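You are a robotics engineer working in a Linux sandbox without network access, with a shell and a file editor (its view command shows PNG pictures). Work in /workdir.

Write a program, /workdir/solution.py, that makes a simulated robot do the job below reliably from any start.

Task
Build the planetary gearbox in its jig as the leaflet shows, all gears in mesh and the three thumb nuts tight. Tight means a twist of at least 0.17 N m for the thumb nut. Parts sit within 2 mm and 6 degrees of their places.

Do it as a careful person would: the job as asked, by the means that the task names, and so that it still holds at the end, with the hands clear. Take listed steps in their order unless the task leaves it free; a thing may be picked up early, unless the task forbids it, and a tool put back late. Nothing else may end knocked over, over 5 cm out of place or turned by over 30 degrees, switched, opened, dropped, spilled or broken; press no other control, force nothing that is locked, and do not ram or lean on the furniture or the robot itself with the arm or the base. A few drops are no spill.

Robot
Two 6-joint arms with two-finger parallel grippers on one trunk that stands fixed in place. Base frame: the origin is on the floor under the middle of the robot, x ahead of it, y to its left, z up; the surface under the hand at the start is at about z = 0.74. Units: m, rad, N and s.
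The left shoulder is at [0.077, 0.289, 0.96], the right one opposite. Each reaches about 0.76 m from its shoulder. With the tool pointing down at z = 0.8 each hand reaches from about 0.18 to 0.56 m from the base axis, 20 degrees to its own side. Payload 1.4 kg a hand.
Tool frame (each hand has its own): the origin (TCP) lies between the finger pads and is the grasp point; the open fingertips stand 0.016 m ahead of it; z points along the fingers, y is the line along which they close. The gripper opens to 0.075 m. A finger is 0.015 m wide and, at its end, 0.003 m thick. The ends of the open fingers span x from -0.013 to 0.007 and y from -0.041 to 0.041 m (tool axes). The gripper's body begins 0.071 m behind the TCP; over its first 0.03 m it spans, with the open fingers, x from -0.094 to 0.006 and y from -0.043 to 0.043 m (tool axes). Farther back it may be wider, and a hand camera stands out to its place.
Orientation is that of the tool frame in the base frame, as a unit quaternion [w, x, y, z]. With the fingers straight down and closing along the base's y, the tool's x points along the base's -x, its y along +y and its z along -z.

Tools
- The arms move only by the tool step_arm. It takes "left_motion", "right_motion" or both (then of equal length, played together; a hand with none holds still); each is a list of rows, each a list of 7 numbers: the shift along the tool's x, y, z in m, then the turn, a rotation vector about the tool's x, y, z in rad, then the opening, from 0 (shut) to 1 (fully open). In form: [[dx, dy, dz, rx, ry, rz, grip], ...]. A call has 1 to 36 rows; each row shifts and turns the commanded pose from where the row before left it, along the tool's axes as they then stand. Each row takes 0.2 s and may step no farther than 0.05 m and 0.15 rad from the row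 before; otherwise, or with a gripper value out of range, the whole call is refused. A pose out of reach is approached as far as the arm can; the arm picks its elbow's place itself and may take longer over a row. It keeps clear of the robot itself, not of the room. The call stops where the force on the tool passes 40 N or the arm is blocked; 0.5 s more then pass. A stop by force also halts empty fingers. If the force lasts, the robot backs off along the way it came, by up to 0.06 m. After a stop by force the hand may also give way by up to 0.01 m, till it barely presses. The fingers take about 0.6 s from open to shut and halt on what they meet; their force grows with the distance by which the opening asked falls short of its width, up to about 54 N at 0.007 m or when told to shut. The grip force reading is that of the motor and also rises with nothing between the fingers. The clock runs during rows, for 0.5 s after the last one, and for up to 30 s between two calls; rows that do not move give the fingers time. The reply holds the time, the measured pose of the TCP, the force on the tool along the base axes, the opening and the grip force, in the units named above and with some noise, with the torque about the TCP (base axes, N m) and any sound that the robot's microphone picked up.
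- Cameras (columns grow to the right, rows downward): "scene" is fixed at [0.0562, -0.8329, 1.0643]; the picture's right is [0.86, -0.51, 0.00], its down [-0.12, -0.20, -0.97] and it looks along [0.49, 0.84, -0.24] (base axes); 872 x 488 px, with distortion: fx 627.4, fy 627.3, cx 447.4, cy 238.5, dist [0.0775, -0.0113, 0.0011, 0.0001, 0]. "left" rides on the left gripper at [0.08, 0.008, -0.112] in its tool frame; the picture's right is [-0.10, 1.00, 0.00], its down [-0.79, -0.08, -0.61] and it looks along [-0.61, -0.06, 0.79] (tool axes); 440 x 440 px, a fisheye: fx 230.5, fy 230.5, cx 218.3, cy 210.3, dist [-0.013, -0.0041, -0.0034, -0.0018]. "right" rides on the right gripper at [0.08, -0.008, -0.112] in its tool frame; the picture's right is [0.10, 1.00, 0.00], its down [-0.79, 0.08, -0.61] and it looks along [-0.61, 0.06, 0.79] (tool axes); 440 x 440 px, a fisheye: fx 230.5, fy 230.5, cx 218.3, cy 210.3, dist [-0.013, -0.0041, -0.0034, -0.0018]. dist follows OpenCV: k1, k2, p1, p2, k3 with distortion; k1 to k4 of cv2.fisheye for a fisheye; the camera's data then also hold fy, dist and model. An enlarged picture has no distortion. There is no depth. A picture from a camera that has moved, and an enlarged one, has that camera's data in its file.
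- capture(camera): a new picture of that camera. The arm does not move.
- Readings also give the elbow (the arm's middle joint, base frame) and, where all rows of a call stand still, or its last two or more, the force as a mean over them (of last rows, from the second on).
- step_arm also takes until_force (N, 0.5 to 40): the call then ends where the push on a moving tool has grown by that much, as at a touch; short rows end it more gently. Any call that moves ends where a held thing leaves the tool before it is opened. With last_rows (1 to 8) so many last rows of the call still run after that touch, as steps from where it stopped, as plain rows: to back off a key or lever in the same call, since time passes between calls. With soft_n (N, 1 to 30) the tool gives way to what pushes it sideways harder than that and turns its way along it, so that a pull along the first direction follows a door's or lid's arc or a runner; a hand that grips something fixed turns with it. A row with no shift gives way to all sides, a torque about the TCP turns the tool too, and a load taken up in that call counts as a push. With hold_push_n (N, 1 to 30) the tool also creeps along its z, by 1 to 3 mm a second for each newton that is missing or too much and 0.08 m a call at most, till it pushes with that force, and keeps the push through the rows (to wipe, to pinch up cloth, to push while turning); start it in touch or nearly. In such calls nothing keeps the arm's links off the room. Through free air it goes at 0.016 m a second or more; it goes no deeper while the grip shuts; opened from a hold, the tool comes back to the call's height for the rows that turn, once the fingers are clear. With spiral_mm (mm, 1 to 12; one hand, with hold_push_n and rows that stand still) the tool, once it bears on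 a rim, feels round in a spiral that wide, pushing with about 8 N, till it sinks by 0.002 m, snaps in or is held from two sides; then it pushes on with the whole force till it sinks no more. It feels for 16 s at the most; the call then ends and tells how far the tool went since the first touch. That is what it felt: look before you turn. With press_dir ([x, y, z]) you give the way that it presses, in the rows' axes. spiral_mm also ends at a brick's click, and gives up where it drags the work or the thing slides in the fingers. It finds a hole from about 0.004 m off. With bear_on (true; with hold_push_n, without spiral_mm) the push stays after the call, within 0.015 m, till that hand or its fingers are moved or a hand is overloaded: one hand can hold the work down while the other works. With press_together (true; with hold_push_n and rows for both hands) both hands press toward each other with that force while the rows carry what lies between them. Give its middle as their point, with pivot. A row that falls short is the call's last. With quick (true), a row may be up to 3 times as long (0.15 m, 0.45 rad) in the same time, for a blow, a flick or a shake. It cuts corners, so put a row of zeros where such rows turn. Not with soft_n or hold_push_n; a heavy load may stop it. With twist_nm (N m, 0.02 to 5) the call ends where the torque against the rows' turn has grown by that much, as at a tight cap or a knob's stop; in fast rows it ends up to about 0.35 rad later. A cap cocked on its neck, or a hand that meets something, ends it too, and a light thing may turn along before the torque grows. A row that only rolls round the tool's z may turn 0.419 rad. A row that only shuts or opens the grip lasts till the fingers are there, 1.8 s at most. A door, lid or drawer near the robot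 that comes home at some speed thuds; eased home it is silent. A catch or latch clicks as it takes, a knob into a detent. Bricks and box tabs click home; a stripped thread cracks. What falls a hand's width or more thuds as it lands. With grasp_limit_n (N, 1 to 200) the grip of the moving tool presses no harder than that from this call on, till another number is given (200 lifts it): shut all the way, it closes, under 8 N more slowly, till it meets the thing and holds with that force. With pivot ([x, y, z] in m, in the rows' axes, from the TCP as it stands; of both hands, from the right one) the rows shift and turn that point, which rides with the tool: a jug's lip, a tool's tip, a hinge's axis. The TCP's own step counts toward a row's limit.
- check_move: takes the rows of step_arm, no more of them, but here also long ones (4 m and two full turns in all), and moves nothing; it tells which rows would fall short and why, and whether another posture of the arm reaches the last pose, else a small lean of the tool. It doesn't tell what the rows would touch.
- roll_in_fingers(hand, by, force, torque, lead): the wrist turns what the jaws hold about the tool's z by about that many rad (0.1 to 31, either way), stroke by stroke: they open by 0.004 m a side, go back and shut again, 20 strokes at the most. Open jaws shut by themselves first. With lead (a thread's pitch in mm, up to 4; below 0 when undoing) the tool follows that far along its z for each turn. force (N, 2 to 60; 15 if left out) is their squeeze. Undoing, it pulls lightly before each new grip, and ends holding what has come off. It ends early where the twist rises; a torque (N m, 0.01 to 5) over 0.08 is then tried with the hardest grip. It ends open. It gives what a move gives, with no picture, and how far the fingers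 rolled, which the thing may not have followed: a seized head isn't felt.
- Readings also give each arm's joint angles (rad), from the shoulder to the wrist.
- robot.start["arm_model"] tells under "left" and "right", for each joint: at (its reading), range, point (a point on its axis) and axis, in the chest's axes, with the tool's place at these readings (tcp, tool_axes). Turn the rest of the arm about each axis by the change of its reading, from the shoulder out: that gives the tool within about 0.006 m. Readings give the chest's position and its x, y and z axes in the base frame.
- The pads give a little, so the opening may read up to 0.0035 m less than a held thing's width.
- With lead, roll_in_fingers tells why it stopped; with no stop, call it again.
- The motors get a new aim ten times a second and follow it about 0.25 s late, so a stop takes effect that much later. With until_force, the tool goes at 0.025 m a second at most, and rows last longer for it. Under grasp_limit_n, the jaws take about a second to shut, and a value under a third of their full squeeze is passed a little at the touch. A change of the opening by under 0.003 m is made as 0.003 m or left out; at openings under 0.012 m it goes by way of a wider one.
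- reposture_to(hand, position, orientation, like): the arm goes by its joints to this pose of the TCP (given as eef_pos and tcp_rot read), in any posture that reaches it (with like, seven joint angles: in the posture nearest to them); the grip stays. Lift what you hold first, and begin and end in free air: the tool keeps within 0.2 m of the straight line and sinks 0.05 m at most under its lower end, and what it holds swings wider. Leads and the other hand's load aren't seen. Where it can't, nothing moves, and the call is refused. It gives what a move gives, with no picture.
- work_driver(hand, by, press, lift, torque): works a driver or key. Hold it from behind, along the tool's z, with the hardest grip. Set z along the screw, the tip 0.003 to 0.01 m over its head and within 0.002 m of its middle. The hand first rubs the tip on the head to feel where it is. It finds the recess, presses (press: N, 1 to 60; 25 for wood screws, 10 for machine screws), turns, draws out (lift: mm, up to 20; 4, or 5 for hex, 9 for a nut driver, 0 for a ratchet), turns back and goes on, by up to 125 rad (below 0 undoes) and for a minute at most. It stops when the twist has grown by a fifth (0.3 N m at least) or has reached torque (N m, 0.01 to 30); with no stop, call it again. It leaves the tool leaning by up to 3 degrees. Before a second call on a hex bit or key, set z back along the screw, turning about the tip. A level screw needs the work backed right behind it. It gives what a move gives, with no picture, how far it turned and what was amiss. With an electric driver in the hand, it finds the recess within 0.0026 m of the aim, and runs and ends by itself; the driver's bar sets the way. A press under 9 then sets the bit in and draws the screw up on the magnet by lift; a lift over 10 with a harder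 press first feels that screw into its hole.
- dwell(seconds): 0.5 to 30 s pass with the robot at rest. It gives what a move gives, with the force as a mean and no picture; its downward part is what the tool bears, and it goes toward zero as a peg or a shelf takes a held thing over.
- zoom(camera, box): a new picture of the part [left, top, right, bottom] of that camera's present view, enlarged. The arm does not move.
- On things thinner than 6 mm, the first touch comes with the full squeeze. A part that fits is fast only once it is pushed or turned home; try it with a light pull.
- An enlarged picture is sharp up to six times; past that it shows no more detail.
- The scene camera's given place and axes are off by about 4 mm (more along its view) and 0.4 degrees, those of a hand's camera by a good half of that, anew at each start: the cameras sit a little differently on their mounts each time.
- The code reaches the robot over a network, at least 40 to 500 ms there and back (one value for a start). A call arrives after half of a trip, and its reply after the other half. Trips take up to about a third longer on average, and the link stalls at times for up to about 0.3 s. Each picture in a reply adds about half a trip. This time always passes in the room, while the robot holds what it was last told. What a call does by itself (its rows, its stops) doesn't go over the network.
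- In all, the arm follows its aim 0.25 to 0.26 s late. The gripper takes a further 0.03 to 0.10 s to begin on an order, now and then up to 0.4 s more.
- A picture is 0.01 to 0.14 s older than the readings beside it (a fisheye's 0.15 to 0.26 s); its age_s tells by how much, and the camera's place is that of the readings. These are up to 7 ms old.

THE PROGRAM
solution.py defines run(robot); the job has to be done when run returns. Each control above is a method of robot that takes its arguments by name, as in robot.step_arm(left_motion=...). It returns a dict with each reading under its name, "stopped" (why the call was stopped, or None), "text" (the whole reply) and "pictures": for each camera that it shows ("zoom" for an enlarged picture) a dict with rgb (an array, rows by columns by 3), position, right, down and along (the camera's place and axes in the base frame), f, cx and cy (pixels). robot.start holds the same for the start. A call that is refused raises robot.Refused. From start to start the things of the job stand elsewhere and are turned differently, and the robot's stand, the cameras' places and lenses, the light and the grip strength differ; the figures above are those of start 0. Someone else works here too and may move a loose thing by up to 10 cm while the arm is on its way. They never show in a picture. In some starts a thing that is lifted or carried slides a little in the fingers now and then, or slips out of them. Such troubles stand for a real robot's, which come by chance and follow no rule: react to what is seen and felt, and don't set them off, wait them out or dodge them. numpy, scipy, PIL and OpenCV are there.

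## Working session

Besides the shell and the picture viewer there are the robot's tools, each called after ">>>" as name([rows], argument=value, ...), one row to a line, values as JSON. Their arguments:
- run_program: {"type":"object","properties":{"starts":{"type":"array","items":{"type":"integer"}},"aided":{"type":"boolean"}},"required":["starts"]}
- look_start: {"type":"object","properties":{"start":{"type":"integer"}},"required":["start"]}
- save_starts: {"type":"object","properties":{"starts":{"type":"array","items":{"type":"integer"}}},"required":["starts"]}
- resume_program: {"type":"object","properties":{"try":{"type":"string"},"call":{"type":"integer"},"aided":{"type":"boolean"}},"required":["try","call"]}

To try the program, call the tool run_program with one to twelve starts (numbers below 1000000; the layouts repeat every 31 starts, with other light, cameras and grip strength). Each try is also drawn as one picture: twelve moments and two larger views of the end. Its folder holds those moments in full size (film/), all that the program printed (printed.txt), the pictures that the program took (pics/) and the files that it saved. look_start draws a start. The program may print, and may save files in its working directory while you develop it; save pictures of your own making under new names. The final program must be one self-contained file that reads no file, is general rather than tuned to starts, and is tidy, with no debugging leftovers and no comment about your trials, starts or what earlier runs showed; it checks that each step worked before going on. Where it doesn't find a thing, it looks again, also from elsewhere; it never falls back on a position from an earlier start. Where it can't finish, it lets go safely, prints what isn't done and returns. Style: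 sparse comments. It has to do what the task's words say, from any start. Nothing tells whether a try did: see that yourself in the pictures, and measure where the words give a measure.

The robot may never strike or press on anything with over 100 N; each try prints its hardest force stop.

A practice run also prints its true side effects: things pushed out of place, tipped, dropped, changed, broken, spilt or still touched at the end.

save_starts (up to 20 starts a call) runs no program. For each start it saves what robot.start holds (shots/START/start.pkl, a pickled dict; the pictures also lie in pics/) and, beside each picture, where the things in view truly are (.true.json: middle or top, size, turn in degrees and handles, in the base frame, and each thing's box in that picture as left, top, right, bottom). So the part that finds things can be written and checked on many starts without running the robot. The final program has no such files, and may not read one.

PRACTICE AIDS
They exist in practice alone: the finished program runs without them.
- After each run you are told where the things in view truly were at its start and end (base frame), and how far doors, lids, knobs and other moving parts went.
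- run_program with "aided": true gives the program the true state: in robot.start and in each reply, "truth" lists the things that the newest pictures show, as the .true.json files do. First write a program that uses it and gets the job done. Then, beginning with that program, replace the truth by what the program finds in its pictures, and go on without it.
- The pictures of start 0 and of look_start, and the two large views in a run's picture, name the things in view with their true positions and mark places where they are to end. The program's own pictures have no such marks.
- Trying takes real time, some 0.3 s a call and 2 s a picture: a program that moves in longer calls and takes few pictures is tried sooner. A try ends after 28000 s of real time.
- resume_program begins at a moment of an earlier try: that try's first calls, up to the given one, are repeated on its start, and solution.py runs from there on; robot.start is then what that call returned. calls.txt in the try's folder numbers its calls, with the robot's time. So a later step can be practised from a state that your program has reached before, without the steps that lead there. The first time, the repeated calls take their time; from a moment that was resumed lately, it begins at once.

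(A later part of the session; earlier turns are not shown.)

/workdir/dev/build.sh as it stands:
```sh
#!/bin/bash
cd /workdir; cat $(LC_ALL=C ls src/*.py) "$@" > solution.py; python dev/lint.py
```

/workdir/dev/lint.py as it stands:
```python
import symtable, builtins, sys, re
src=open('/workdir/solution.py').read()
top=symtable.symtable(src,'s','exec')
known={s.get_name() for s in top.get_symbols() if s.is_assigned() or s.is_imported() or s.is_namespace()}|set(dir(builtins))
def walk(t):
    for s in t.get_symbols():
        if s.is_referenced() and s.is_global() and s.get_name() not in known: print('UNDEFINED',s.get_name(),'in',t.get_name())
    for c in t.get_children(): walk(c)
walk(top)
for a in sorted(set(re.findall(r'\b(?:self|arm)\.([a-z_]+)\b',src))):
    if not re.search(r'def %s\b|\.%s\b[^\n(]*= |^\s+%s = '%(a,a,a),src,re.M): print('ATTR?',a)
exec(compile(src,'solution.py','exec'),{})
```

```bash
cd /workdir; cat src/j_build.py; cat src/k_nuts.py
```

```text
# ---------------------------------------------------------------- putting parts in

class Step:
    """A part to put in: its height in the jig, and from there up: its first fit, its free height, its longest fall."""

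    def __init__(self, kind, height, entry, drop, free=None, turn=0):
        self.kind, self.height, self.entry, self.drop = kind, height * MM, entry * MM, drop * MM
        self.hover, self.turn = ((free or entry) + 9) * MM, turn * DEG


STEPS = ([Step(BEARING, -6, 6, 3.5), Step(OUTPUT_CARRIER, 2, 20, 8), Step(MIDDLE_SUN, 7.3, 9.5, 4)]
         + [Step(PLANET, 7.25, 13, 6.5)] * 3
         + [Step(RING, 0, 54, 11), Step(MIDDLE_CARRIER, 20.7, 4.6, 1, free=14.6), Step(INPUT_SUN, 25.1, 10.2, 4)]
         + [Step(PLANET, 25.3, 12.8, 6.5)] * 3
         + [Step(RING, 19.3, 34.7, 8.5), Step(SPIDER, 39.1, 18, 4)]
         + [Step(NUT, 50.9, 3.1, 0, turn=-30)] * 3
         + [Step(CRANK, 46.5, 10.6, 3)])
CARRIERS, SUNS = (OUTPUT_CARRIER, MIDDLE_CARRIER), (MIDDLE_SUN, INPUT_SUN)
TOOTH = 30 * DEG
DIRECT = 14      # the highest cost at which a part is put in without a regrasp


def levelled(T, height):
    return pose(about(EZ, yaw_of(T)), (*T[:2, 3], height))


def in_place(kind, T, goal, below, above):
    off = between(goal, nearest_twin(kind, T, goal))
    return norm(off[:2]) < (6 if kind is PLANET else 2.5) * MM and -below < off[2] < above and norm(off[3:5]) < 4.5 * DEG


def on_stud(T, goal):
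    """A nut that may have taken the thread; lifting it would lift the gearbox."""
    off = apply(T, NUT.mesh.middle) - apply(goal, NUT.mesh.middle)
    return norm(off[:2]) < 5 * MM and -12 * MM < off[2] < 6 * MM and tilt_of(T) < 25 * DEG


class Builder(Handler):
    def __init__(self, robot):
        super().__init__(robot)
        self.misplaced = []

    def latest(self, kinds):
        return [p for p in self.built if p.kind in kinds][-1]

    def stage(self):
        """The topmost carrier, and its sun and planets so far, as three lists."""
        firsts = [k for k, p in enumerate(self.built) if p.kind in CARRIERS]
        parts = self.built[firsts[-1]:] if firsts else []
        return [[p for p in parts if p.kind in kinds] for kinds in (CARRIERS, SUNS, [PLANET])]

    def goals(self, step):
        """All poses in the jig's axes at which the step's part belongs, with its teeth ready to mesh."""
        kind, places = step.kind, [(np.zeros(2), 0.0)]
        if kind is OUTPUT_CARRIER:
            places = [(np.zeros(2), a * DEG) for a in range(0, 120, 10)]
        elif kind in SUNS:
            carrier = self.latest(CARRIERS)
            places = [(carrier.T[:2, 3] / 2, 4 * yaw_of(carrier.T) + a) for a in (0, TOOTH)]
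        elif kind is MIDDLE_CARRIER:
            sun = self.latest(SUNS)
            places = [(sun.T[:2, 3] / 2, yaw_of(sun.T) + a * DEG) for a in (0, 60)]
        elif kind is CRANK:
            places = [(np.zeros(2), yaw_of(self.latest(SUNS).T) + a * DEG) for a in range(30, 390, 60)]
        elif kind is NUT:
            places = [(polar(STUD_CIRCLE * MM, a), 0.0) for a in THIRDS]
        elif kind is PLANET:
            carrier, sun = self.latest(CARRIERS), self.latest(SUNS)
            places = [(carrier.T[:2, 3] / 2 + polar(PIN_CIRCLE * MM, a), 2 * a - yaw_of(sun.T) + TOOTH / 2)
                      for a in yaw_of(carrier.T) + THIRDS]
        poses = [pose(about(EZ, a), (*at, step.height)) for at, a in places]
        poses = [T for T in poses if not any(p.kind is kind and norm(p.T[:3, 3] - T[:3, 3]) < 0.012 for p in self.built)]
        return (np.array(poses)[:, None] @ kind.turns).reshape(-1, 4, 4)

    def place_costs(self, arm, step, goals, holds, widths, relief, spare=0.0):
        """For each goal and hold: the cost of letting go there, and how far above it the hand has to stop."""
        cost, drop = np.zeros((2, len(goals), len(holds)))
        for turn in {0, step.turn}:
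            Ts = (self.jig @ goals @ spin(turn))[:, None] @ holds
            cost = np.maximum(cost, 1.5 * posture_cost(arm, Ts))
            ok = np.isfinite(cost)
            room = relief.hand_clearance(Ts[ok], np.broadcast_to(widths, ok.shape)[ok] + RELEASE_GAP)
            drop[ok] = np.maximum(drop[ok], 0.3 * MM - room)
        return cost + np.where(drop <= step.drop + spare, drop / (2.5 * MM), np.inf), drop

    def placing(self, step):
        """For each arm and each way to hold the step's part: the cost of putting it in like that."""
        grasps, relief, goals = grasps_of(step.kind), self.relief(), self.goals(step)
        costs = np.full((2, len(grasps.T)), np.inf)
        for arm, cost in zip(self.arms, costs):
            holds, widths = grasps.T[grasps.lifts_off], grasps.width[grasps.lifts_off]
            cost[grasps.lifts_off] = self.place_costs(arm, step, goals, holds, widths, relief)[0].min(0)
        return costs

    def choose(self, arm, step, stay=0.0):
        """The goal to take with the part as it is held, and the height above it at which to let go."""
        goals, hold = self.goals(step), inv(arm.in_hand)
        goals = np.concatenate([goals, goals @ step.kind.over]) if step.kind.flips else goals
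        cost, drop = self.place_costs(arm, step, goals, hold[None], arm.width + 1.5 * MM, self.relief(), 1.5 * MM)
        k = np.argmin(cost[:, 0] + stay * norm(between(self.jig @ goals @ hold, arm.pose) * (40, 40, 0, 3, 3, 3)))
        if np.isinf(cost[k, 0]):
            raise Trouble('the %s cannot be put in as it is held' % step.kind.name)
        return goals[k], drop[k, 0]

    # seeing how things stand in the jig

    def refit(self, arm, views, part, turns):
        """Corrects a built part's pose, and tells how far it has turned."""
        covers, before = [self.hidden(view, arm, [part], base=True) for view in views], part.T
        fits = [fit(views, part.mesh, self.jig @ part.T @ spin(a * DEG), leeway(1, 0.5, 10, 0.15), (10, 6, 3), covers) for a in turns]
        best = max(fits, key=lambda f: f.score)
        if best.score > 0.33 and best.count > 30:
            part.T = levelled(inv(self.jig) @ best.T, before[2, 3])
        return wrap(yaw_of(part.T) - yaw_of(before))

    def review(self, arm, side):
        """Sees how the parts of the top stage are turned."""
        carrier, sun, planets = self.stage()
        if not carrier:
            return
        views = [arm.look(apply(self.jig @ carrier[0].T, EZ * 0.013), 0.043)] + [side] * bool(side)
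        for part in sun:
            turn = self.refit(arm, views, part, range(-20, 31, 10))
            for planet in planets:
                planet.T = planet.T @ spin(-turn)
        if self.built[-1].kind in (SPIDER, NUT):
            return
        covers = [self.hidden(view, arm, carrier + planets, base=True) for view in views]

        def turned_by(angle):
            return [spin(angle) @ p.T @ spin(angle * (p.kind is PLANET)) for p in carrier + planets]

        def score(angle):
            parts = list(zip(carrier + planets, turned_by(angle)))[-3:]
            return np.mean([fit(views, p.mesh, self.jig @ T, leeway(1, 0.3, 3), (6, 3), covers).score for p, T in parts])

        if score(0) < 0.32:
            for part, T in zip(carrier + planets, turned_by(max(np.arange(-60, 60, 5) * DEG, key=score))):
                part.T = T
        for part in planets:
            self.refit(arm, views, part, (-8, 0, 8))
        if planets:
            slip = [wrap(np.arctan2(*p.T[1::-1, 3]) - yaw_of(carrier[0].T), THIRDS[1]) for p in planets]
            carrier[0].T = carrier[0].T @ spin(np.mean(slip))
        self.refit(arm, views, carrier[0], (0,) if planets else (-6, 0, 6))

    def confirm(self, arm, step, part, goal):
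        """Sees whether a part that was let go of sits in its place."""
        kind, views = part.kind, []
        for _ in range(3):
            if views:
                arm, _ = self.view_of(apply(self.jig @ goal, kind.mesh.middle), 0.17 + kind.mesh.radius, 0.06, views)
            side, middle = self.observe(arm), apply(self.jig @ goal, kind.mesh.middle)
            views.append(arm.look(middle, kind.mesh.radius * 1.25 + 0.008))
            starts = [raised(self.jig @ goal, h * MM) for h in (0, 3.5, 7, 12)]
            found = self.identify(arm, views[-1], kind, middle, kind.mesh.radius * 0.4 + 0.004, starts)
            if found:
                part.T = self.placed(arm, views[-1], side, part, found.T)
                T = nearest_twin(kind, inv(self.jig) @ part.T, goal)
                if on_stud(T, goal) if kind is NUT else in_place(kind, T, goal, 5 * MM, 2 * MM):
                    part.T = levelled(goal if kind is NUT else T, step.height)
                    self.built.append(part)
                    return True
                if len(views) > 1:
                    self.loose.append(part)
                    self.misplaced.append(part)
                    return False
        self.lose(part, middle)

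    # the moves

    def wiggle(self, arm, part_at, radius):
        """Presses lightly and feels round for the way in."""
        large, phase = arm.load.mesh.radius > 0.05, np.arange(1, 17) * np.pi / 4
        size = np.interp(np.arange(1, 17), (0, 2, 13, 16), (0, 1, 1, 0))
        swing = size * np.sin(phase * 0.8) * (1.2 if large else 8) * DEG
        steps = np.c_[polar(size * radius, phase), np.zeros((16, 3)), swing]
        steps[:, :3] += pressing(arm.pose) * (3.5 if large else 5) * MM
        arm.play(arm.forward(arm.joints_for(moved(part_at, steps) @ inv(arm.in_hand))))

    def seat(self, arm, target, radius):
        """Brings the load down to a pose; False if it will not go."""
        T, before = target @ inv(arm.in_hand), np.inf
        for _ in range(4):
            height = arm.lower(T)
            if height < 1.6 * MM or height > before - 1.5 * MM or arm.width < EMPTY:
                break
            self.wiggle(arm, raised(target, height), radius)
            before = height
        return height < 1.6 * MM and arm.width > EMPTY

    def on_course(self, arm, target):
        """Sees whether the load has come along to a pose, and has not been pushed round in the fingers."""
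        self.check_load(arm, self.observe(arm))
        return in_place(arm.load.kind, inv(self.jig) @ arm.pose @ arm.in_hand, target, 6 * MM, 2.8 * MM)

    def start_thread(self, arm, axis, least):
        """Turns the load onto its stud as far as the arm can go."""
        turns = np.linspace(least, -130 * DEG, 11)
        Ts = shift(*axis) @ spin(turns) @ shift(*-axis) @ arm.goal
        ok = (arm.slack(Ts) > 0.1) & (self.relief().hand_clearance(Ts, arm.width + 2 * RELEASE_GAP) > 1 * MM)
        ok &= [self.leaves_room(arm, T) for T in Ts]
        arm.orbit(axis, turns[np.cumprod(ok[1:]).sum()], 5 * MM, twist_nm=TWIST_STOP)

    def insert(self, arm, step):
        part = arm.load
        goal, drop = self.choose(arm, step)

        def tool(height):
            return raised(self.jig @ goal @ inv(arm.in_hand), height)

        self.travel(arm, tool(step.hover))
        for radius in np.array([1.5, 2, 2.5, 3, 3.5]) * MM:
            side = self.observe(arm)
            self.check_load(arm, side)
            self.review(arm, side)
            goal, drop = self.choose(arm, step, 1.0)
            if norm(between(tool(step.hover), arm.pose) / leeway(12, 8, 12)) > 1:
                self.travel(arm, tool(step.hover))
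                continue
            inward = shift(*-0.7 * MM * arm.pose[:3, 2] * (1, 1, 0))
            halfway = raised(goal, max(drop, step.entry - 0.011))
            arm.approach(inward @ tool(step.entry))
            if (self.seat(arm, inward @ self.jig @ halfway, radius) and self.on_course(arm, halfway)
                    and self.seat(arm, raised(self.jig @ goal, drop), radius)):
                if step.turn:
                    self.start_thread(arm, (self.jig @ goal)[:3, 3], step.turn)
                self.release(arm)
                return self.confirm(arm, step, part, step.kind.upward(goal))
            arm.line(raised(arm.goal, tool(step.hover)[2, 3] - arm.goal[2, 3]), 0.01)
        raise Trouble('the %s does not go in' % part.kind.name)

    def mesh_error(self):
        """How far the top planets are turned from where the ring's teeth want them."""
        planets = self.stage()[2]
        middle = np.mean([p.T[:2, 3] for p in planets], 0)
        errors = [yaw_of(p.T) + 2 * np.arctan2(*(p.T[:2, 3] - middle)[::-1]) - TOOTH / 2 for p in planets]
        return np.angle(np.exp(12j * np.array(errors)).sum()) / 12

    def time_gears(self):
        """Turns the sun until the planets are ready for the ring."""
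        for turns in range(8):
            arm, _ = self.view_of(apply(self.jig, EZ * 0.025), 0.2, 0.06)
            self.review(arm, self.observe(arm))
            error = self.mesh_error()
            if abs(error) < (6 + turns / 2) * DEG:
                return
            sun = self.jig @ self.latest(SUNS).T
            holds = pose(pointing(np.arange(0, 360, 30)[:, None] * DEG, np.arange(0, 50, 7) * DEG)).reshape(-1, 4, 4)
            Ts = sun @ shift(z=0.025) @ holds @ shift(z=-0.011)
            costs = [posture_cost(a, Ts) + posture_cost(a, moved(Ts, np.r_[np.zeros(5), error])) for a in self.arms]
            which, k = np.unravel_index(np.argmin(costs), np.shape(costs))
            arm = self.arms[which]
            arm.opening = 0.03
            self.travel(arm, raised(Ts[k], 0.015))
            arm.line(Ts[k], 0.006)
            arm.settle(Ts[k], 1 * MM, 2 * MM)
            arm.grip(0, 12)
            arm.orbit(sun[:3, 3], error, turn=0.04)
            arm.grip(0.03, wait=False)
            arm.line(raised(arm.goal, 0.03))

    def attempt(self, step, limit):
        """One try at a step, from whatever state the last one left; True once the part is in."""
        kind, placing = step.kind, self.placing(step)

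        def bother(part):
            if part.kind is not kind or self.best_grasp(part, placing)[0] < limit:
                return 0
            return limit + min(self.righting(part)[0], 50)

        for arm in self.arms:
            if arm.load:
                self.set_down(arm, bother)
        if self.mislaid:
            (lost, where), self.mislaid = self.mislaid, None
            self.survey(lost, where)
        if not any(p.kind is kind for p in self.loose):
            self.survey([kind])
        parts = [p for p in self.loose if p.kind is kind]
        if not parts:
            raise Trouble('the %s is not to be found' % kind.name)
        for part, goal in itertools.product(parts, self.goals(step)):
            if part not in self.misplaced and alike(kind, inv(self.jig) @ part.T, goal, 0.012, 25 * DEG):
                self.loose.remove(part)
                return self.confirm(self.view_of(part.middle, 0.17 + kind.mesh.radius, 0.06)[0], step, part, goal)
        if kind is RING and all(norm((p.T - self.jig)[:2, 3]) > 0.08 for p in parts):
            self.time_gears()
        placing = self.placing(step)
        cost, arm, *how = min((self.best_grasp(part, placing) for part in parts), key=lambda o: o[0])
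        if cost >= limit and self.rearrange(parts, bother):
            return False
        if np.isfinite(cost):
            return self.pick(arm, *how) and self.insert(arm, step)
        beside = [p for p in self.loose if p not in parts and norm(p.middle - parts[0].middle) < p.mesh.radius + 0.045]
        if not (beside and self.rearrange(beside)):
            self.daring = min(self.daring + 2 * MM, 8 * MM)
            self.lose(parts[0], parts[0].middle)
        return False

    def put_in(self, step):
        reason = 'the %s cannot be got hold of the right way' % step.kind.name
        for tries in range(20):
            try:
                if self.attempt(step, DIRECT + tries):
                    return
            except Trouble as trouble:
                reason = str(trouble)
        raise Defeat(reason)


# ---------------------------------------------------------------- the thumb nuts

NUT_SEAT, NUT_WIDTH, NUT_OPEN = 44.6 * MM, 23.4 * MM, 37 * MM
THREAD = 1 * MM / (2 * np.pi)
TWIST_STOP = 0.22      # N m: ends a fast stroke
TIGHT = 0.33           # N m as read, of which up to 0.1 is the joints' friction


def nut_hold(pitch):
    """The tool's pose in a nut's axes with the pads on its knob."""
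    R = pointing(0, pitch)
    touch = pad_points() @ R.T
    lift = 4.2 * MM - touch[:, 2].min()
    return pose(R, (-touch[touch[:, 2] + lift < NUT.top, 0].mean(), 0, lift))


class Fitter(Builder):
    def __init__(self, robot):
        super().__init__(robot)
        self.due, self.strokes = [], 0

    def stroke_plan(self, nut):
        """The arm and grasp that turn a nut farthest at a time, and the first and last heading of a stroke."""
        relief, options = self.relief(nut), []
        seated = pose(p=apply(self.jig, np.r_[nut.T[:2, 3], NUT_SEAT]))
        for arm, pitch in itertools.product(self.arms, np.arange(7, 57, 7) * DEG):
            headings = np.arctan2(*(seated[:3, 3] - arm.shoulder)[1::-1]) + np.arange(-104, 105, 4) * DEG
            Ts = seated @ spin(headings) @ nut_hold(pitch)
            ok = (arm.slack(Ts) > 0.12) & (arm.slack(raised(Ts, 0.04)) > 0.04) & [self.leaves_room(arm, T) for T in Ts]
            ok[ok] = relief.hand_clearance(Ts[ok], NUT_OPEN + 4 * MM) > 1 * MM
            for low, high in np.flatnonzero(np.diff(np.r_[0, ok, 0])).reshape(-1, 2):
                first, last = headings[high - 1], headings[low]
                options.append((first - last - 1.5 * pitch + 0.2 * (arm is self.busy), arm, nut_hold(pitch), first, last))
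        if not options:
            raise Trouble('a thumb nut is out of reach')
        return max(options, key=lambda o: o[0])[1:]

    def gauge(self, arm, nut):
        """Sees how high a nut stands on its stud."""
        side = self.observe(arm)
        views = [arm.look(apply(self.jig, nut.middle), 0.022)] + [side] * bool(side)
        covers = [self.hidden(view, arm, [nut], base=True) for view in views]
        starts = [raised(self.jig @ nut.T, h * MM) @ spin(a * DEG) for h in (0.7, -0.7) for a in (0, 9, 17)]
        best = max((fit(views, nut.mesh, T, leeway(0.4, 1, 10, 1.5), (9, 5, 3), covers) for T in starts), key=lambda f: f.score)
        if best.score > 0.3:
            nut.T[2, 3] = np.clip((inv(self.jig) @ best.T)[2, 3], NUT_SEAT - 0.5 * MM, STUD_TOP - 3 * MM)
        return best.score > 0.3

    def tighten(self, arm, axis, room):
        """Turns a gripped nut in small steps until it is tight; False if it turns freely or the room runs out."""
        twists = []
        for _ in range(min(int(room / (2.5 * DEG)), 24)):
            arm.orbit(axis, -2.5 * DEG, ease=False)
            twists.append((arm.torque + np.cross(arm.pose[:3, 3] - axis, arm.force))[2])
            if min(twists[-2:]) > TIGHT - 0.04 and np.mean(twists[-2:]) > TIGHT and len(twists) > 1:
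                return True
            if len(twists) > 5 and np.mean(twists[-3:]) < 0.11:
                break
        return False

    def screw(self, nut):
        """Runs a nut down stroke by stroke and tightens it."""
        arm, hold, first, last = self.stroke_plan(nut)
        middle, down = (first + last) / 2, nut.T[2, 3] < NUT_SEAT + 1 * MM

        def axis():
            return apply(self.jig, nut.T[:3, 3])

        def tool(heading):
            return pose(about(EZ, heading), axis()) @ hold

        def heading():
            return middle + wrap(yaw_of(arm.goal @ inv(hold)) - middle)

        start = min(first, middle + 30 * DEG) if down else first
        arm.opening = NUT_OPEN
        self.travel(arm, raised(tool(start), 0.018))
        while self.strokes < 130:
            self.strokes += 1
            seen, height = self.gauge(arm, nut), nut.T[2, 3] - NUT_SEAT
            arm.line(tool(start), 0.008, ease=False, until_force=15)
            arm.settle(tool(start), 0.8 * MM, 1.2 * MM)
            arm.grip(0, SQUEEZE)
            if abs(arm.width - NUT_WIDTH) > 3 * MM:
                self.let_go(arm)
                if height > 4.5 * MM and not seen:
                    self.due = []
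                    self.lose(nut, axis())
                raise Trouble('a thumb nut cannot be gripped')
            if down and height < 2 * MM and self.tighten(arm, axis(), start - last):
                return self.let_go(arm)
            press = (4 if height > 5 * MM else 1.5) * MM
            arm.orbit(axis(), last - heading(), press, turn=0.145, ease=False, twist_nm=TWIST_STOP)
            nut.T[2, 3] -= 0.8 * THREAD * (start - heading())
            down = bool(arm.stopped) and height < 2.5 * MM
            start = min(first, max(heading(), middle) + 30 * DEG) if down else first
            arm.grip(NUT_OPEN, wait=False)
            arm.line(tool(heading()), ease=False, wait=False)
            arm.orbit(axis(), start - heading(), turn=0.145)
        self.let_go(arm)
        raise Defeat('a thumb nut does not get tight')

    @staticmethod
    def let_go(arm):
        arm.grip(NUT_OPEN, wait=False)
        arm.line(raised(arm.goal, 0.03), 0.012)

    def attempt(self, step, limit):
        """A nut's step is done once the nut is tight; after the last one, the others are tried again."""
        if not self.due:
            if not super().attempt(step, limit):
                return False
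            nuts = [p for p in self.built if p.kind is NUT] if step.kind is NUT else []
            self.due = nuts[::-1] if len(nuts) == KIT[NUT] else nuts[-1:]
        while self.due:
            self.screw(self.due[0])
            self.due.pop(0)
        return True


# ---------------------------------------------------------------- the job

def stand_back(fitter):
    """Puts down whatever is held and takes both hands away."""
    for arm in sorted(fitter.arms, key=lambda arm: arm is not fitter.busy):
        for _ in range(3):
            try:
                if arm.load:
                    fitter.set_down(arm)
                fitter.park(arm, arm.home)
            except Trouble as trouble:
                print('While standing back: %s.' % trouble)


def run(robot):
    fitter, left = Fitter(robot), list(STEPS)
    try:
        for arm in fitter.arms:
            fitter.learn_arm(arm)
        fitter.survey(KIT)
        while left:
            fitter.put_in(left[0])
            left.pop(0)
        print('The gearbox is built and its thumb nuts are tight.')
    except (Trouble, Defeat) as trouble:
        print('Stopped: %s. Not done: %s.' % (trouble, ', '.join(step.kind.name for step in left)))
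    stand_back(fitter)
```

```bash
cd /workdir; export OMP_NUM_THREADS=1; dev/build.sh dev/hook.py dev/exp9.py; cat dev/exp9.py; cat dev/exp10.py; timeout 500 python dev/mock.py runs/016_start2/state_s.pkl a 2>&1 | tail -30
```

```text
def main(robot):
    if 'MOCK_STATE' not in os.environ: return real_run(robot)
    b=restore(robot,'',Fitter)
    for step in STEPS[len(b.built):int(os.environ.get('UPTO',99))]: b.put_in(step)
    stand_back(b)
def run(robot): guarded(main,robot)
del STEPS[17:]; del STEPS[2:14]
Fitter.screw=lambda self,nut: None
def run(robot): guarded(real_run,robot)
done 1044.700000000082 122.795112248
```

```bash
cd /workdir; cat src/i_handle.py; cat src/h_scout.py
```

```text
# ---------------------------------------------------------------- picking up and setting down

PICK_GAP, RELEASE_GAP = 10 * MM, 7 * MM
SQUEEZE = 45
EMPTY = 1.2 * MM      # the fingers hold nothing below this opening


def nearest_twin(kind, T, like):
    """Of the poses that look the same as T, the one turned most like another."""
    twins = T @ kind.symmetries
    return twins[np.argmax(np.einsum('kij,ij->k', twins[:, :3, :3], like[:3, :3]))]


def tilt_cost(kind, Ts):
    """What speaks against letting go of a part at these poses; if it cannot stand, it had best lie on its side."""
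    tilt = tilt_of(Ts)
    tilt = np.minimum(tilt, np.pi - tilt) if kind.flips else tilt
    return np.where(tilt < kind.steady, 4 * (tilt / kind.steady) ** 2, 12 + np.abs(tilt - 85 * DEG) / (10 * DEG))


class Handler(Scout):
    def __init__(self, robot):
        super().__init__(robot)
        self.mislaid, self.misses, self.daring = None, [], 0.0

    def lose(self, part, where, around=0.0):
        """Forgets where a part is, and those around it, so that they are looked for again."""
        for arm in self.arms:
            arm.load = None if arm.load is part else arm.load
        lost = [part] + [p for p in self.loose if norm(p.middle - where) < around]
        self.loose, self.built = ([p for p in parts if p not in lost] for parts in (self.loose, self.built))
        self.mislaid = {p.kind for p in lost}, where
        raise Trouble('the %s is not where it was thought to be' % part.kind.name)

    def pick_costs(self, arm, part, relief):
        """For each way to hold a part: the cost of picking it up like that, and the tool's pose in its axes."""
        grasps = grasps_of(part.kind)
        holds = part.kind.symmetries[:, None] @ grasps.T
        Ts = part.T @ holds
        cost = posture_cost(arm, Ts) + grasps.cost
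        ok = np.isfinite(cost)
        room = relief.hand_clearance(Ts[ok], np.broadcast_to(grasps.width, ok.shape)[ok] + PICK_GAP)
        cost[ok] += np.where(room > -self.daring, 1 / (1 + room.clip(0) / MM) - room.clip(max=0) / MM, np.inf)
        for T in self.misses:
            cost[ok] += 3 * (norm(between(Ts[ok], T) / leeway(8, 20, 20)) < 1)
        return cost.min(0) + (arm is not self.busy), holds[cost.argmin(0), np.arange(len(grasps.T))]

    def check_load(self, arm, side=None):
        """Sees how the part sits in the fingers."""
        part, kind, mesh = arm.load, arm.load.kind, arm.load.mesh
        middle = apply(arm.pose @ arm.in_hand, mesh.middle)
        if arm.width < EMPTY:
            self.lose(part, middle)
        view = arm.look(middle, mesh.radius * 1.15 + 0.004)
        T, cover = view.tool @ arm.in_hand, self.hidden(view, arm, [part], base=True)
        starts = [T] + [S for _, S in slides(view, mesh, T, edge_maps(view, 3), 45, 3, cover, 2)]
        best = match(view, kind, starts, cover)[0]
        if best.score < 0.4:
            view = arm.look(middle, mesh.radius * 1.4 + 0.01)
            starts = [best.T] + guesses(view, kind, middle, mesh.radius * 0.7, (0, 10))
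            best = match(view, kind, starts, self.hidden(view, arm, [part], base=True))[0]
        if best.score > 0.3:
            arm.in_hand = inv(view.tool) @ nearest_twin(kind, self.placed(arm, view, side, part, best.T), T)

    def placed(self, arm, view, side, part, T):
        """The pose of a part that the hand's camera shows at T, bettered by the other hand's view if there is one."""
        return ranged(view, side, part.mesh, T, self.hidden(side, arm, [part], base=True)) if side else T

    def pick(self, arm, part, hold, width):
        """Takes a part with the tool at the pose hold in its axes; False if it lies otherwise than planned."""
        kind, relief, T = part.kind, self.relief(), part.T @ hold
        arm.opening = min(width + PICK_GAP + 0.02, SPAN)
        self.travel(arm, raised(T, 0.026 + max(0, -relief.hand_clearance(T[None], arm.opening)[0] - 0.01)), relief)
        view = arm.look(part.middle, kind.mesh.radius * 1.2 + 0.008)
        found = self.identify(arm, view, kind, part.middle, kind.mesh.radius * 0.4 + 0.004, [part.T], part)
        if not found:
            self.lose(part, part.middle)
        expected, part.T = part.T, nearest_twin(kind, found.T, part.T)
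        if kind is BEARING:
            part.T = part.T @ spin(-yaw_of(inv(expected) @ part.T))
        T, sunk = part.T @ hold, max(0.0, expected[2, 3] - part.T[2, 3])
        room = self.relief().hand_clearance(np.array([T, raised(T, sunk)]), width + PICK_GAP).max()
        if not alike(kind, part.T, expected, 0.012, 12 * DEG) or arm.slack(T) < 0.02 or room < -1.5 * MM - self.daring:
            return False
        arm.opening = width + PICK_GAP
        arm.line(raised(T, 0.017))
        arm.settle(raised(T, 0.017), 1.8 * MM, 6 * MM)
        if arm.lower(T) < 3.5 * MM + self.daring:
            arm.settle(T, 2 * MM, 1.5 * MM, 1)
            arm.grip(0, SQUEEZE)
            if arm.width > EMPTY:
                self.loose.remove(part)
                arm.load, arm.in_hand, self.daring = part, inv(arm.pose) @ part.T, 0.0
                arm.line(raised(arm.goal, 0.024), 0.012, wait=False)
                return True
            arm.grip(width + PICK_GAP)
        arm.line(raised(T, 0.03))
        self.misses.append(T)
        self.lose(part, part.middle, 0.1)

    def release(self, arm):
        arm.load.T = arm.pose @ arm.in_hand
        arm.load = None
        arm.grip(arm.width + RELEASE_GAP + 2 * MM, wait=False)
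        arm.line(raised(arm.goal, 0.032), 0.01)

    def free_spots(self, radius, relief):
        """Level places with nothing on them, the handiest first."""
        flat = cv2.dilate(relief.heights, np.ones((int(radius / MM) * 2 + 1,) * 2)) - cv2.erode(self.ground, np.ones((int(radius / MM) * 2 - 19,) * 2))
        grid = np.array(list(itertools.product(np.arange(-0.19, 0.13, 0.01), np.arange(-0.33, 0.331, 0.01), [0])))
        spots = apply(self.jig, grid[grid[:, 0] > radius + TABLE_EDGE])
        spots = spots[flat[Relief.cells(spots)] < 1 * MM]
        spots[:, 2] = self.ground[Relief.cells(spots)]
        chosen = []
        for spot in sorted(spots, key=lambda p: norm((p - (0.43, 0, BOARD)) * (1, 0.3, 5))):
            if len(chosen) < 14 and all(norm(spot - other) > 0.04 for other in chosen):
                chosen.append(spot)
        return np.array(chosen).reshape(-1, 3)

    def set_down(self, arm, bother=lambda part: 0):
        """Puts the load on a free spot, as upright as the hand can get it, and so that it is the least bother later."""
        part, kind, relief = arm.load, arm.load.kind, self.relief()
        self.cross(arm, raised(arm.goal, max(0.0, 0.012 - self.clear(arm, arm.goal[None], relief)[0])), relief)
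        self.check_load(arm)
        spots = self.free_spots(kind.mesh.radius + 0.018, relief)
        spots = spots if len(spots) else self.free_spots(kind.mesh.radius * 0.8 + 0.004, relief)
        headings, pitches = np.meshgrid(np.arange(-180, 180, 20) * DEG, np.arange(-55, 66, 4) * DEG)
        R = pointing(headings.ravel(), pitches.ravel()) @ arm.in_hand[:3, :3]
        centred = -R @ kind.mesh.middle
        centred[:, 2] = 0.5 * MM - (kind.mesh.points @ R[:, 2].T).min(0)
        poses = pose(R, spots[:, None] + centred)
        Ts = poses @ inv(arm.in_hand)
        cost = 0.4 * posture_cost(arm, Ts) + tilt_cost(kind, poses) + 3 * norm(spots - arm.pose[:3, 3])[:, None] + 0.1 * np.arange(len(spots))[:, None]
        best = np.flatnonzero(np.isfinite(cost))
        best = best[np.argsort(cost.ravel()[best])][:2500]
        poses, Ts = poses.reshape(-1, 4, 4)[best], Ts.reshape(-1, 4, 4)[best]
        drops = np.maximum(-1 * MM - relief.hand_clearance(Ts, arm.width + RELEASE_GAP + 2 * MM), 0)
        cost, tried = cost.ravel()[best] + drops / (0.7 * MM), []
        for k in [k for k in np.argsort(cost) if drops[k] < 0.015][:1000]:
            rest = self.resting(kind, poses[k])
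            if not any(alike(kind, rest, other, 0.07, 30 * DEG) for *_, other in tried):
                later = bother(Part(kind, rest))
                tried.append((later + 0.5 * cost[k], k, rest))
                if not later or len(tried) == 14:
                    break
        if not tried:
            raise Trouble('there is no room to set the %s down' % kind.name)
        k = min(tried, key=lambda t: t[0])[1]
        self.travel(arm, raised(Ts[k], drops[k] + 0.012), relief)
        self.check_load(arm)
        planned, actual = (apply(P, kind.mesh.points)[:, 2].min() for P in (poses[k], Ts[k] @ arm.in_hand))
        for _ in range(2):
            if arm.lower(raised(Ts[k], planned - actual + drops[k] - 3 * MM), 4) < 6 * MM:
                break
        self.release(arm)
        rest = Part(kind, self.resting(kind, poses[k]))
        found = self.identify(arm, arm.look(rest.middle, kind.mesh.radius * 1.4 + 0.012), kind, rest.middle, kind.mesh.radius * 0.8, [rest.T])
        if not found:
            self.lose(part, rest.middle)
        self.loose.append(Part(kind, found.T))

    @staticmethod
    def resting(kind, T):
        """Where a part comes to lie that is let go of at T."""
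        T = kind.upward(T)
        if tilt_of(T) > kind.steady:
            return T
        R, middle = aligning(T[:3, 2], EZ) @ T[:3, :3], apply(T, kind.mesh.middle)
        return pose(R, np.r_[(middle - R @ kind.mesh.middle)[:2], apply(T, kind.mesh.points)[:, 2].min() - kind.bottom])

    def best_grasp(self, part, onward):
        """The cost, arm, part, hold and width of the best way to pick a part up, given each arm's costs of going on."""
        relief, options = self.relief(extra=[part]), []
        for arm, later in zip(self.arms, onward):
            cost, holds = self.pick_costs(arm, part, relief)
            k = np.argmin(cost + later)
            options.append((cost[k] + later[k], arm, part, holds[k], grasps_of(part.kind).width[k]))
        return min(options, key=lambda o: o[0])

    def righting(self, part):
        """The best way to pick a part up in order to set it down upright."""
        turned_to = pose(pointing(0, np.arange(-36, 49, 4) * DEG))[:, None] @ inv(grasps_of(part.kind).T)
        return self.best_grasp(part, [tilt_cost(part.kind, turned_to).min(0)] * 2)

    def rearrange(self, parts, *bother):
        """Picks one of the parts up in any way and sets it down better; False if none can be picked up."""
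        cost, arm, *how = min(map(self.righting, parts), key=lambda o: o[0])
        if np.isfinite(cost) and self.pick(arm, *how):
            self.set_down(arm, *bother)
        return np.isfinite(cost)


# ---------------------------------------------------------------- searching the table

DOWN = np.diag([1.0, -1, -1])
SEARCH_ORDER = (RING, SPIDER, OUTPUT_CARRIER, CRANK, INPUT_SUN, MIDDLE_SUN, PLANET, BEARING, MIDDLE_CARRIER, NUT)
DRAB = (MIDDLE_CARRIER, NUT)


def convincing(kind, found, expected):
    if expected:
        return found.score > 0.32 and found.colour > 0.08 and found.merit > 0.46
    if kind is NUT:
        return found.count > 60 and found.score > (0.38 if found.contrasts[-1] > 0.35 else 0.5)
    if found.score > 0.3 and found.colour > 0.5 and found.count > 60 and kind not in DRAB:
        return True
    return found.score > 0.4 and found.colour > 0.1 and found.merit > 0.6


class Scout(Bench):
    def lacking(self, kind):
        return KIT[kind] - sum(p.kind is kind for p in self.loose + self.built + [a.load for a in self.arms if a.load])

    def rested(self, kind, T, view):
        """Slides a part along the line of sight toward the board or the table, if it seems to lie on them."""
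        sight = apply(T, kind.mesh.middle) - view.T[:3, 3]
        way = np.linspace(-0.025, 0.025, 41)[:, None] * sight
        points = apply(T, kind.cloud[::7]) + way[:, None]
        u, v, _ = np.moveaxis(apply(inv(self.jig), points), -1, 0)
        inland = np.minimum(BOARD_SIZE[0] - np.abs(u), BOARD_SIZE[1] - np.abs(v)) - 2 * MM
        gaps = np.minimum(points[..., 2] - TABLE, np.maximum(points[..., 2] - BOARD, -inland)).min(1)
        if gaps[0] < 0 or gaps[-1] > 0 or norm((T - self.jig)[:2, 3]) < 0.06 or kind in (MIDDLE_CARRIER, SPIDER):
            return T
        return shift(*way[np.argmin(np.abs(gaps))] / (1 + (0.2 / sight[2]) ** 2)) @ T

    def identify(self, arm, view, kind, middle, reach, starts=(), sought=None):
        """The fit of such a part about there, other than the known ones, or None if nothing is enough like it."""
        known = [p.middle for p in self.loose if p.kind is kind and p is not sought]
        known += [apply(self.jig, p.middle) for p in self.built if p.kind is kind]
        cover = self.hidden(view, arm, base=True)
        for found in match(view, kind, guesses(view, kind, middle, reach) + list(starts), cover):
            if all(norm(apply(found.T, kind.mesh.middle) - other) > 0.012 for other in known):
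                expected = any(alike(kind, found.T, T, 0.01, 14 * DEG) for T in starts)
                found.T = self.rested(kind, found.T, view)
                low = apply(found.T, kind.mesh.points)[:, 2].min()
                return found if convincing(kind, found, expected) and TABLE - 0.012 < low < PLATE + 0.07 else None

    def scan(self, middle, unlike, keen):
        """Looks at a patch of the table and takes a closer look at whatever has the colour of a missing part."""
        arm, view = self.view_of(middle, 0.33, 0.145, unlike)
        top = view.turned(DOWN, middle, MM, 165)
        distance = top.T[2, 3] - middle[2]
        jig = top.cover([(BASE, self.jig)] + [(p.mesh, self.jig @ p.T) for p in self.built])
        levels = np.maximum(top.T[2, 3] - depth_of(jig) + 0.006, middle[2])
        spots = top.on_level(np.dstack(np.meshgrid(np.arange(top.w), np.arange(top.h))), levels[..., None])
        u, v, _ = np.moveaxis(apply(inv(self.jig), spots), -1, 0)
        heap = np.maximum(colour_map(top, 'teal', distance), colour_map(top, 'yellow', distance)) > 0.3
        heap = cv2.morphologyEx((heap & (top.hand > distance) & (np.abs(v) > 0.36)).astype(np.uint8), cv2.MORPH_OPEN, disc(20))
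        self.clutter.append(spots[heap > 0][::3] + (0, 0, 0.07))
        free = (top.hand > distance) & (u > TABLE_EDGE) & (u < 0.165) & (np.abs(v) < 0.52) & (cv2.dilate(heap, disc(40)) == 0)

        def apart_from(cover, rim):
            return cv2.dilate((cover > 0).astype(np.uint8), disc(rim)) == 0

        free &= apart_from(top.cover([(p.mesh, p.T) for p in self.loose]), 5)
        fixture = top.cover([(STANDS, self.jig)]) + jig * ((levels < PLATE + 0.004) | (not keen))
        for kind in SEARCH_ORDER:
            if self.lacking(kind) < 1:
                continue
            colour, size = colour_map(top, kind.colour, distance), kind.mesh.radius
            if kind is NUT:
                colour = cv2.morphologyEx(cv2.morphologyEx(colour, cv2.MORPH_CLOSE, disc(5)), cv2.MORPH_OPEN, disc(7))
            alike_in_jig = top.cover([(p.mesh, self.jig @ p.T) for p in self.built if p.kind.colour == kind.colour])
            colour = colour * apart_from(alike_in_jig + fixture * (kind in DRAB), 3)
            least = {NUT: 0.25 if keen else 0.6, PLANET: 0.08, BEARING: 0.08}.get(kind, 0.25)
            for _ in range(8):
                colour *= free
                amount = cv2.blur(colour, (15, 15)) * (colour > 0)
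                if self.lacking(kind) < 1 or amount.max() < least:
                    break
                seed = spot = spots[np.unravel_index(amount.argmax(), amount.shape)]
                for _ in range(6):
                    weights = colour * (norm(spots - spot) < size * 1.1)
                    spot = np.tensordot(weights, spots, 2) / weights.sum()
                colour[(norm(spots - seed) < 0.011) | (norm(spots - spot) < size)] = 0
                found = self.identify(arm, arm.look(spot, size * 1.3 + 0.012), kind, spot, size * 0.6 + 0.005)
                if found:
                    self.loose.append(Part(kind, found.T))
                    free &= apart_from(top.draw(kind.mesh, found.T), 5)
        return view

    def survey(self, kinds, near=None):
        """Searches until no part of these kinds is missing: first near a point, then all over, then from other sides."""
        def tiles(columns):
            return [apply(self.jig, np.array([u, v, BOARD + 0.006 - PLATE]))
                    for k, v in enumerate(columns) for u in (-0.11, 0.08)[::(-1) ** k]]

        first, second = tiles((-0.33, -0.11, 0.11, 0.33)), tiles((-0.42, -0.21, 0, 0.21, 0.42))
        if near is not None:
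            near = np.r_[near[:2], BOARD + 0.006]
            first, second = ([near] + sorted(group, key=lambda p: norm(p - near)) for group in (first, second))
        seen = []
        for k, middle in enumerate(first + second + first + second):
            if all(self.lacking(kind) < 1 for kind in kinds):
                return
            try:
                unlike = [view for at, view in seen if norm(at - middle) < 0.01]
                seen.append((middle, self.scan(middle, unlike, k >= len(first) or (k == 0 and near is not None))))
            except Trouble:
                continue
```

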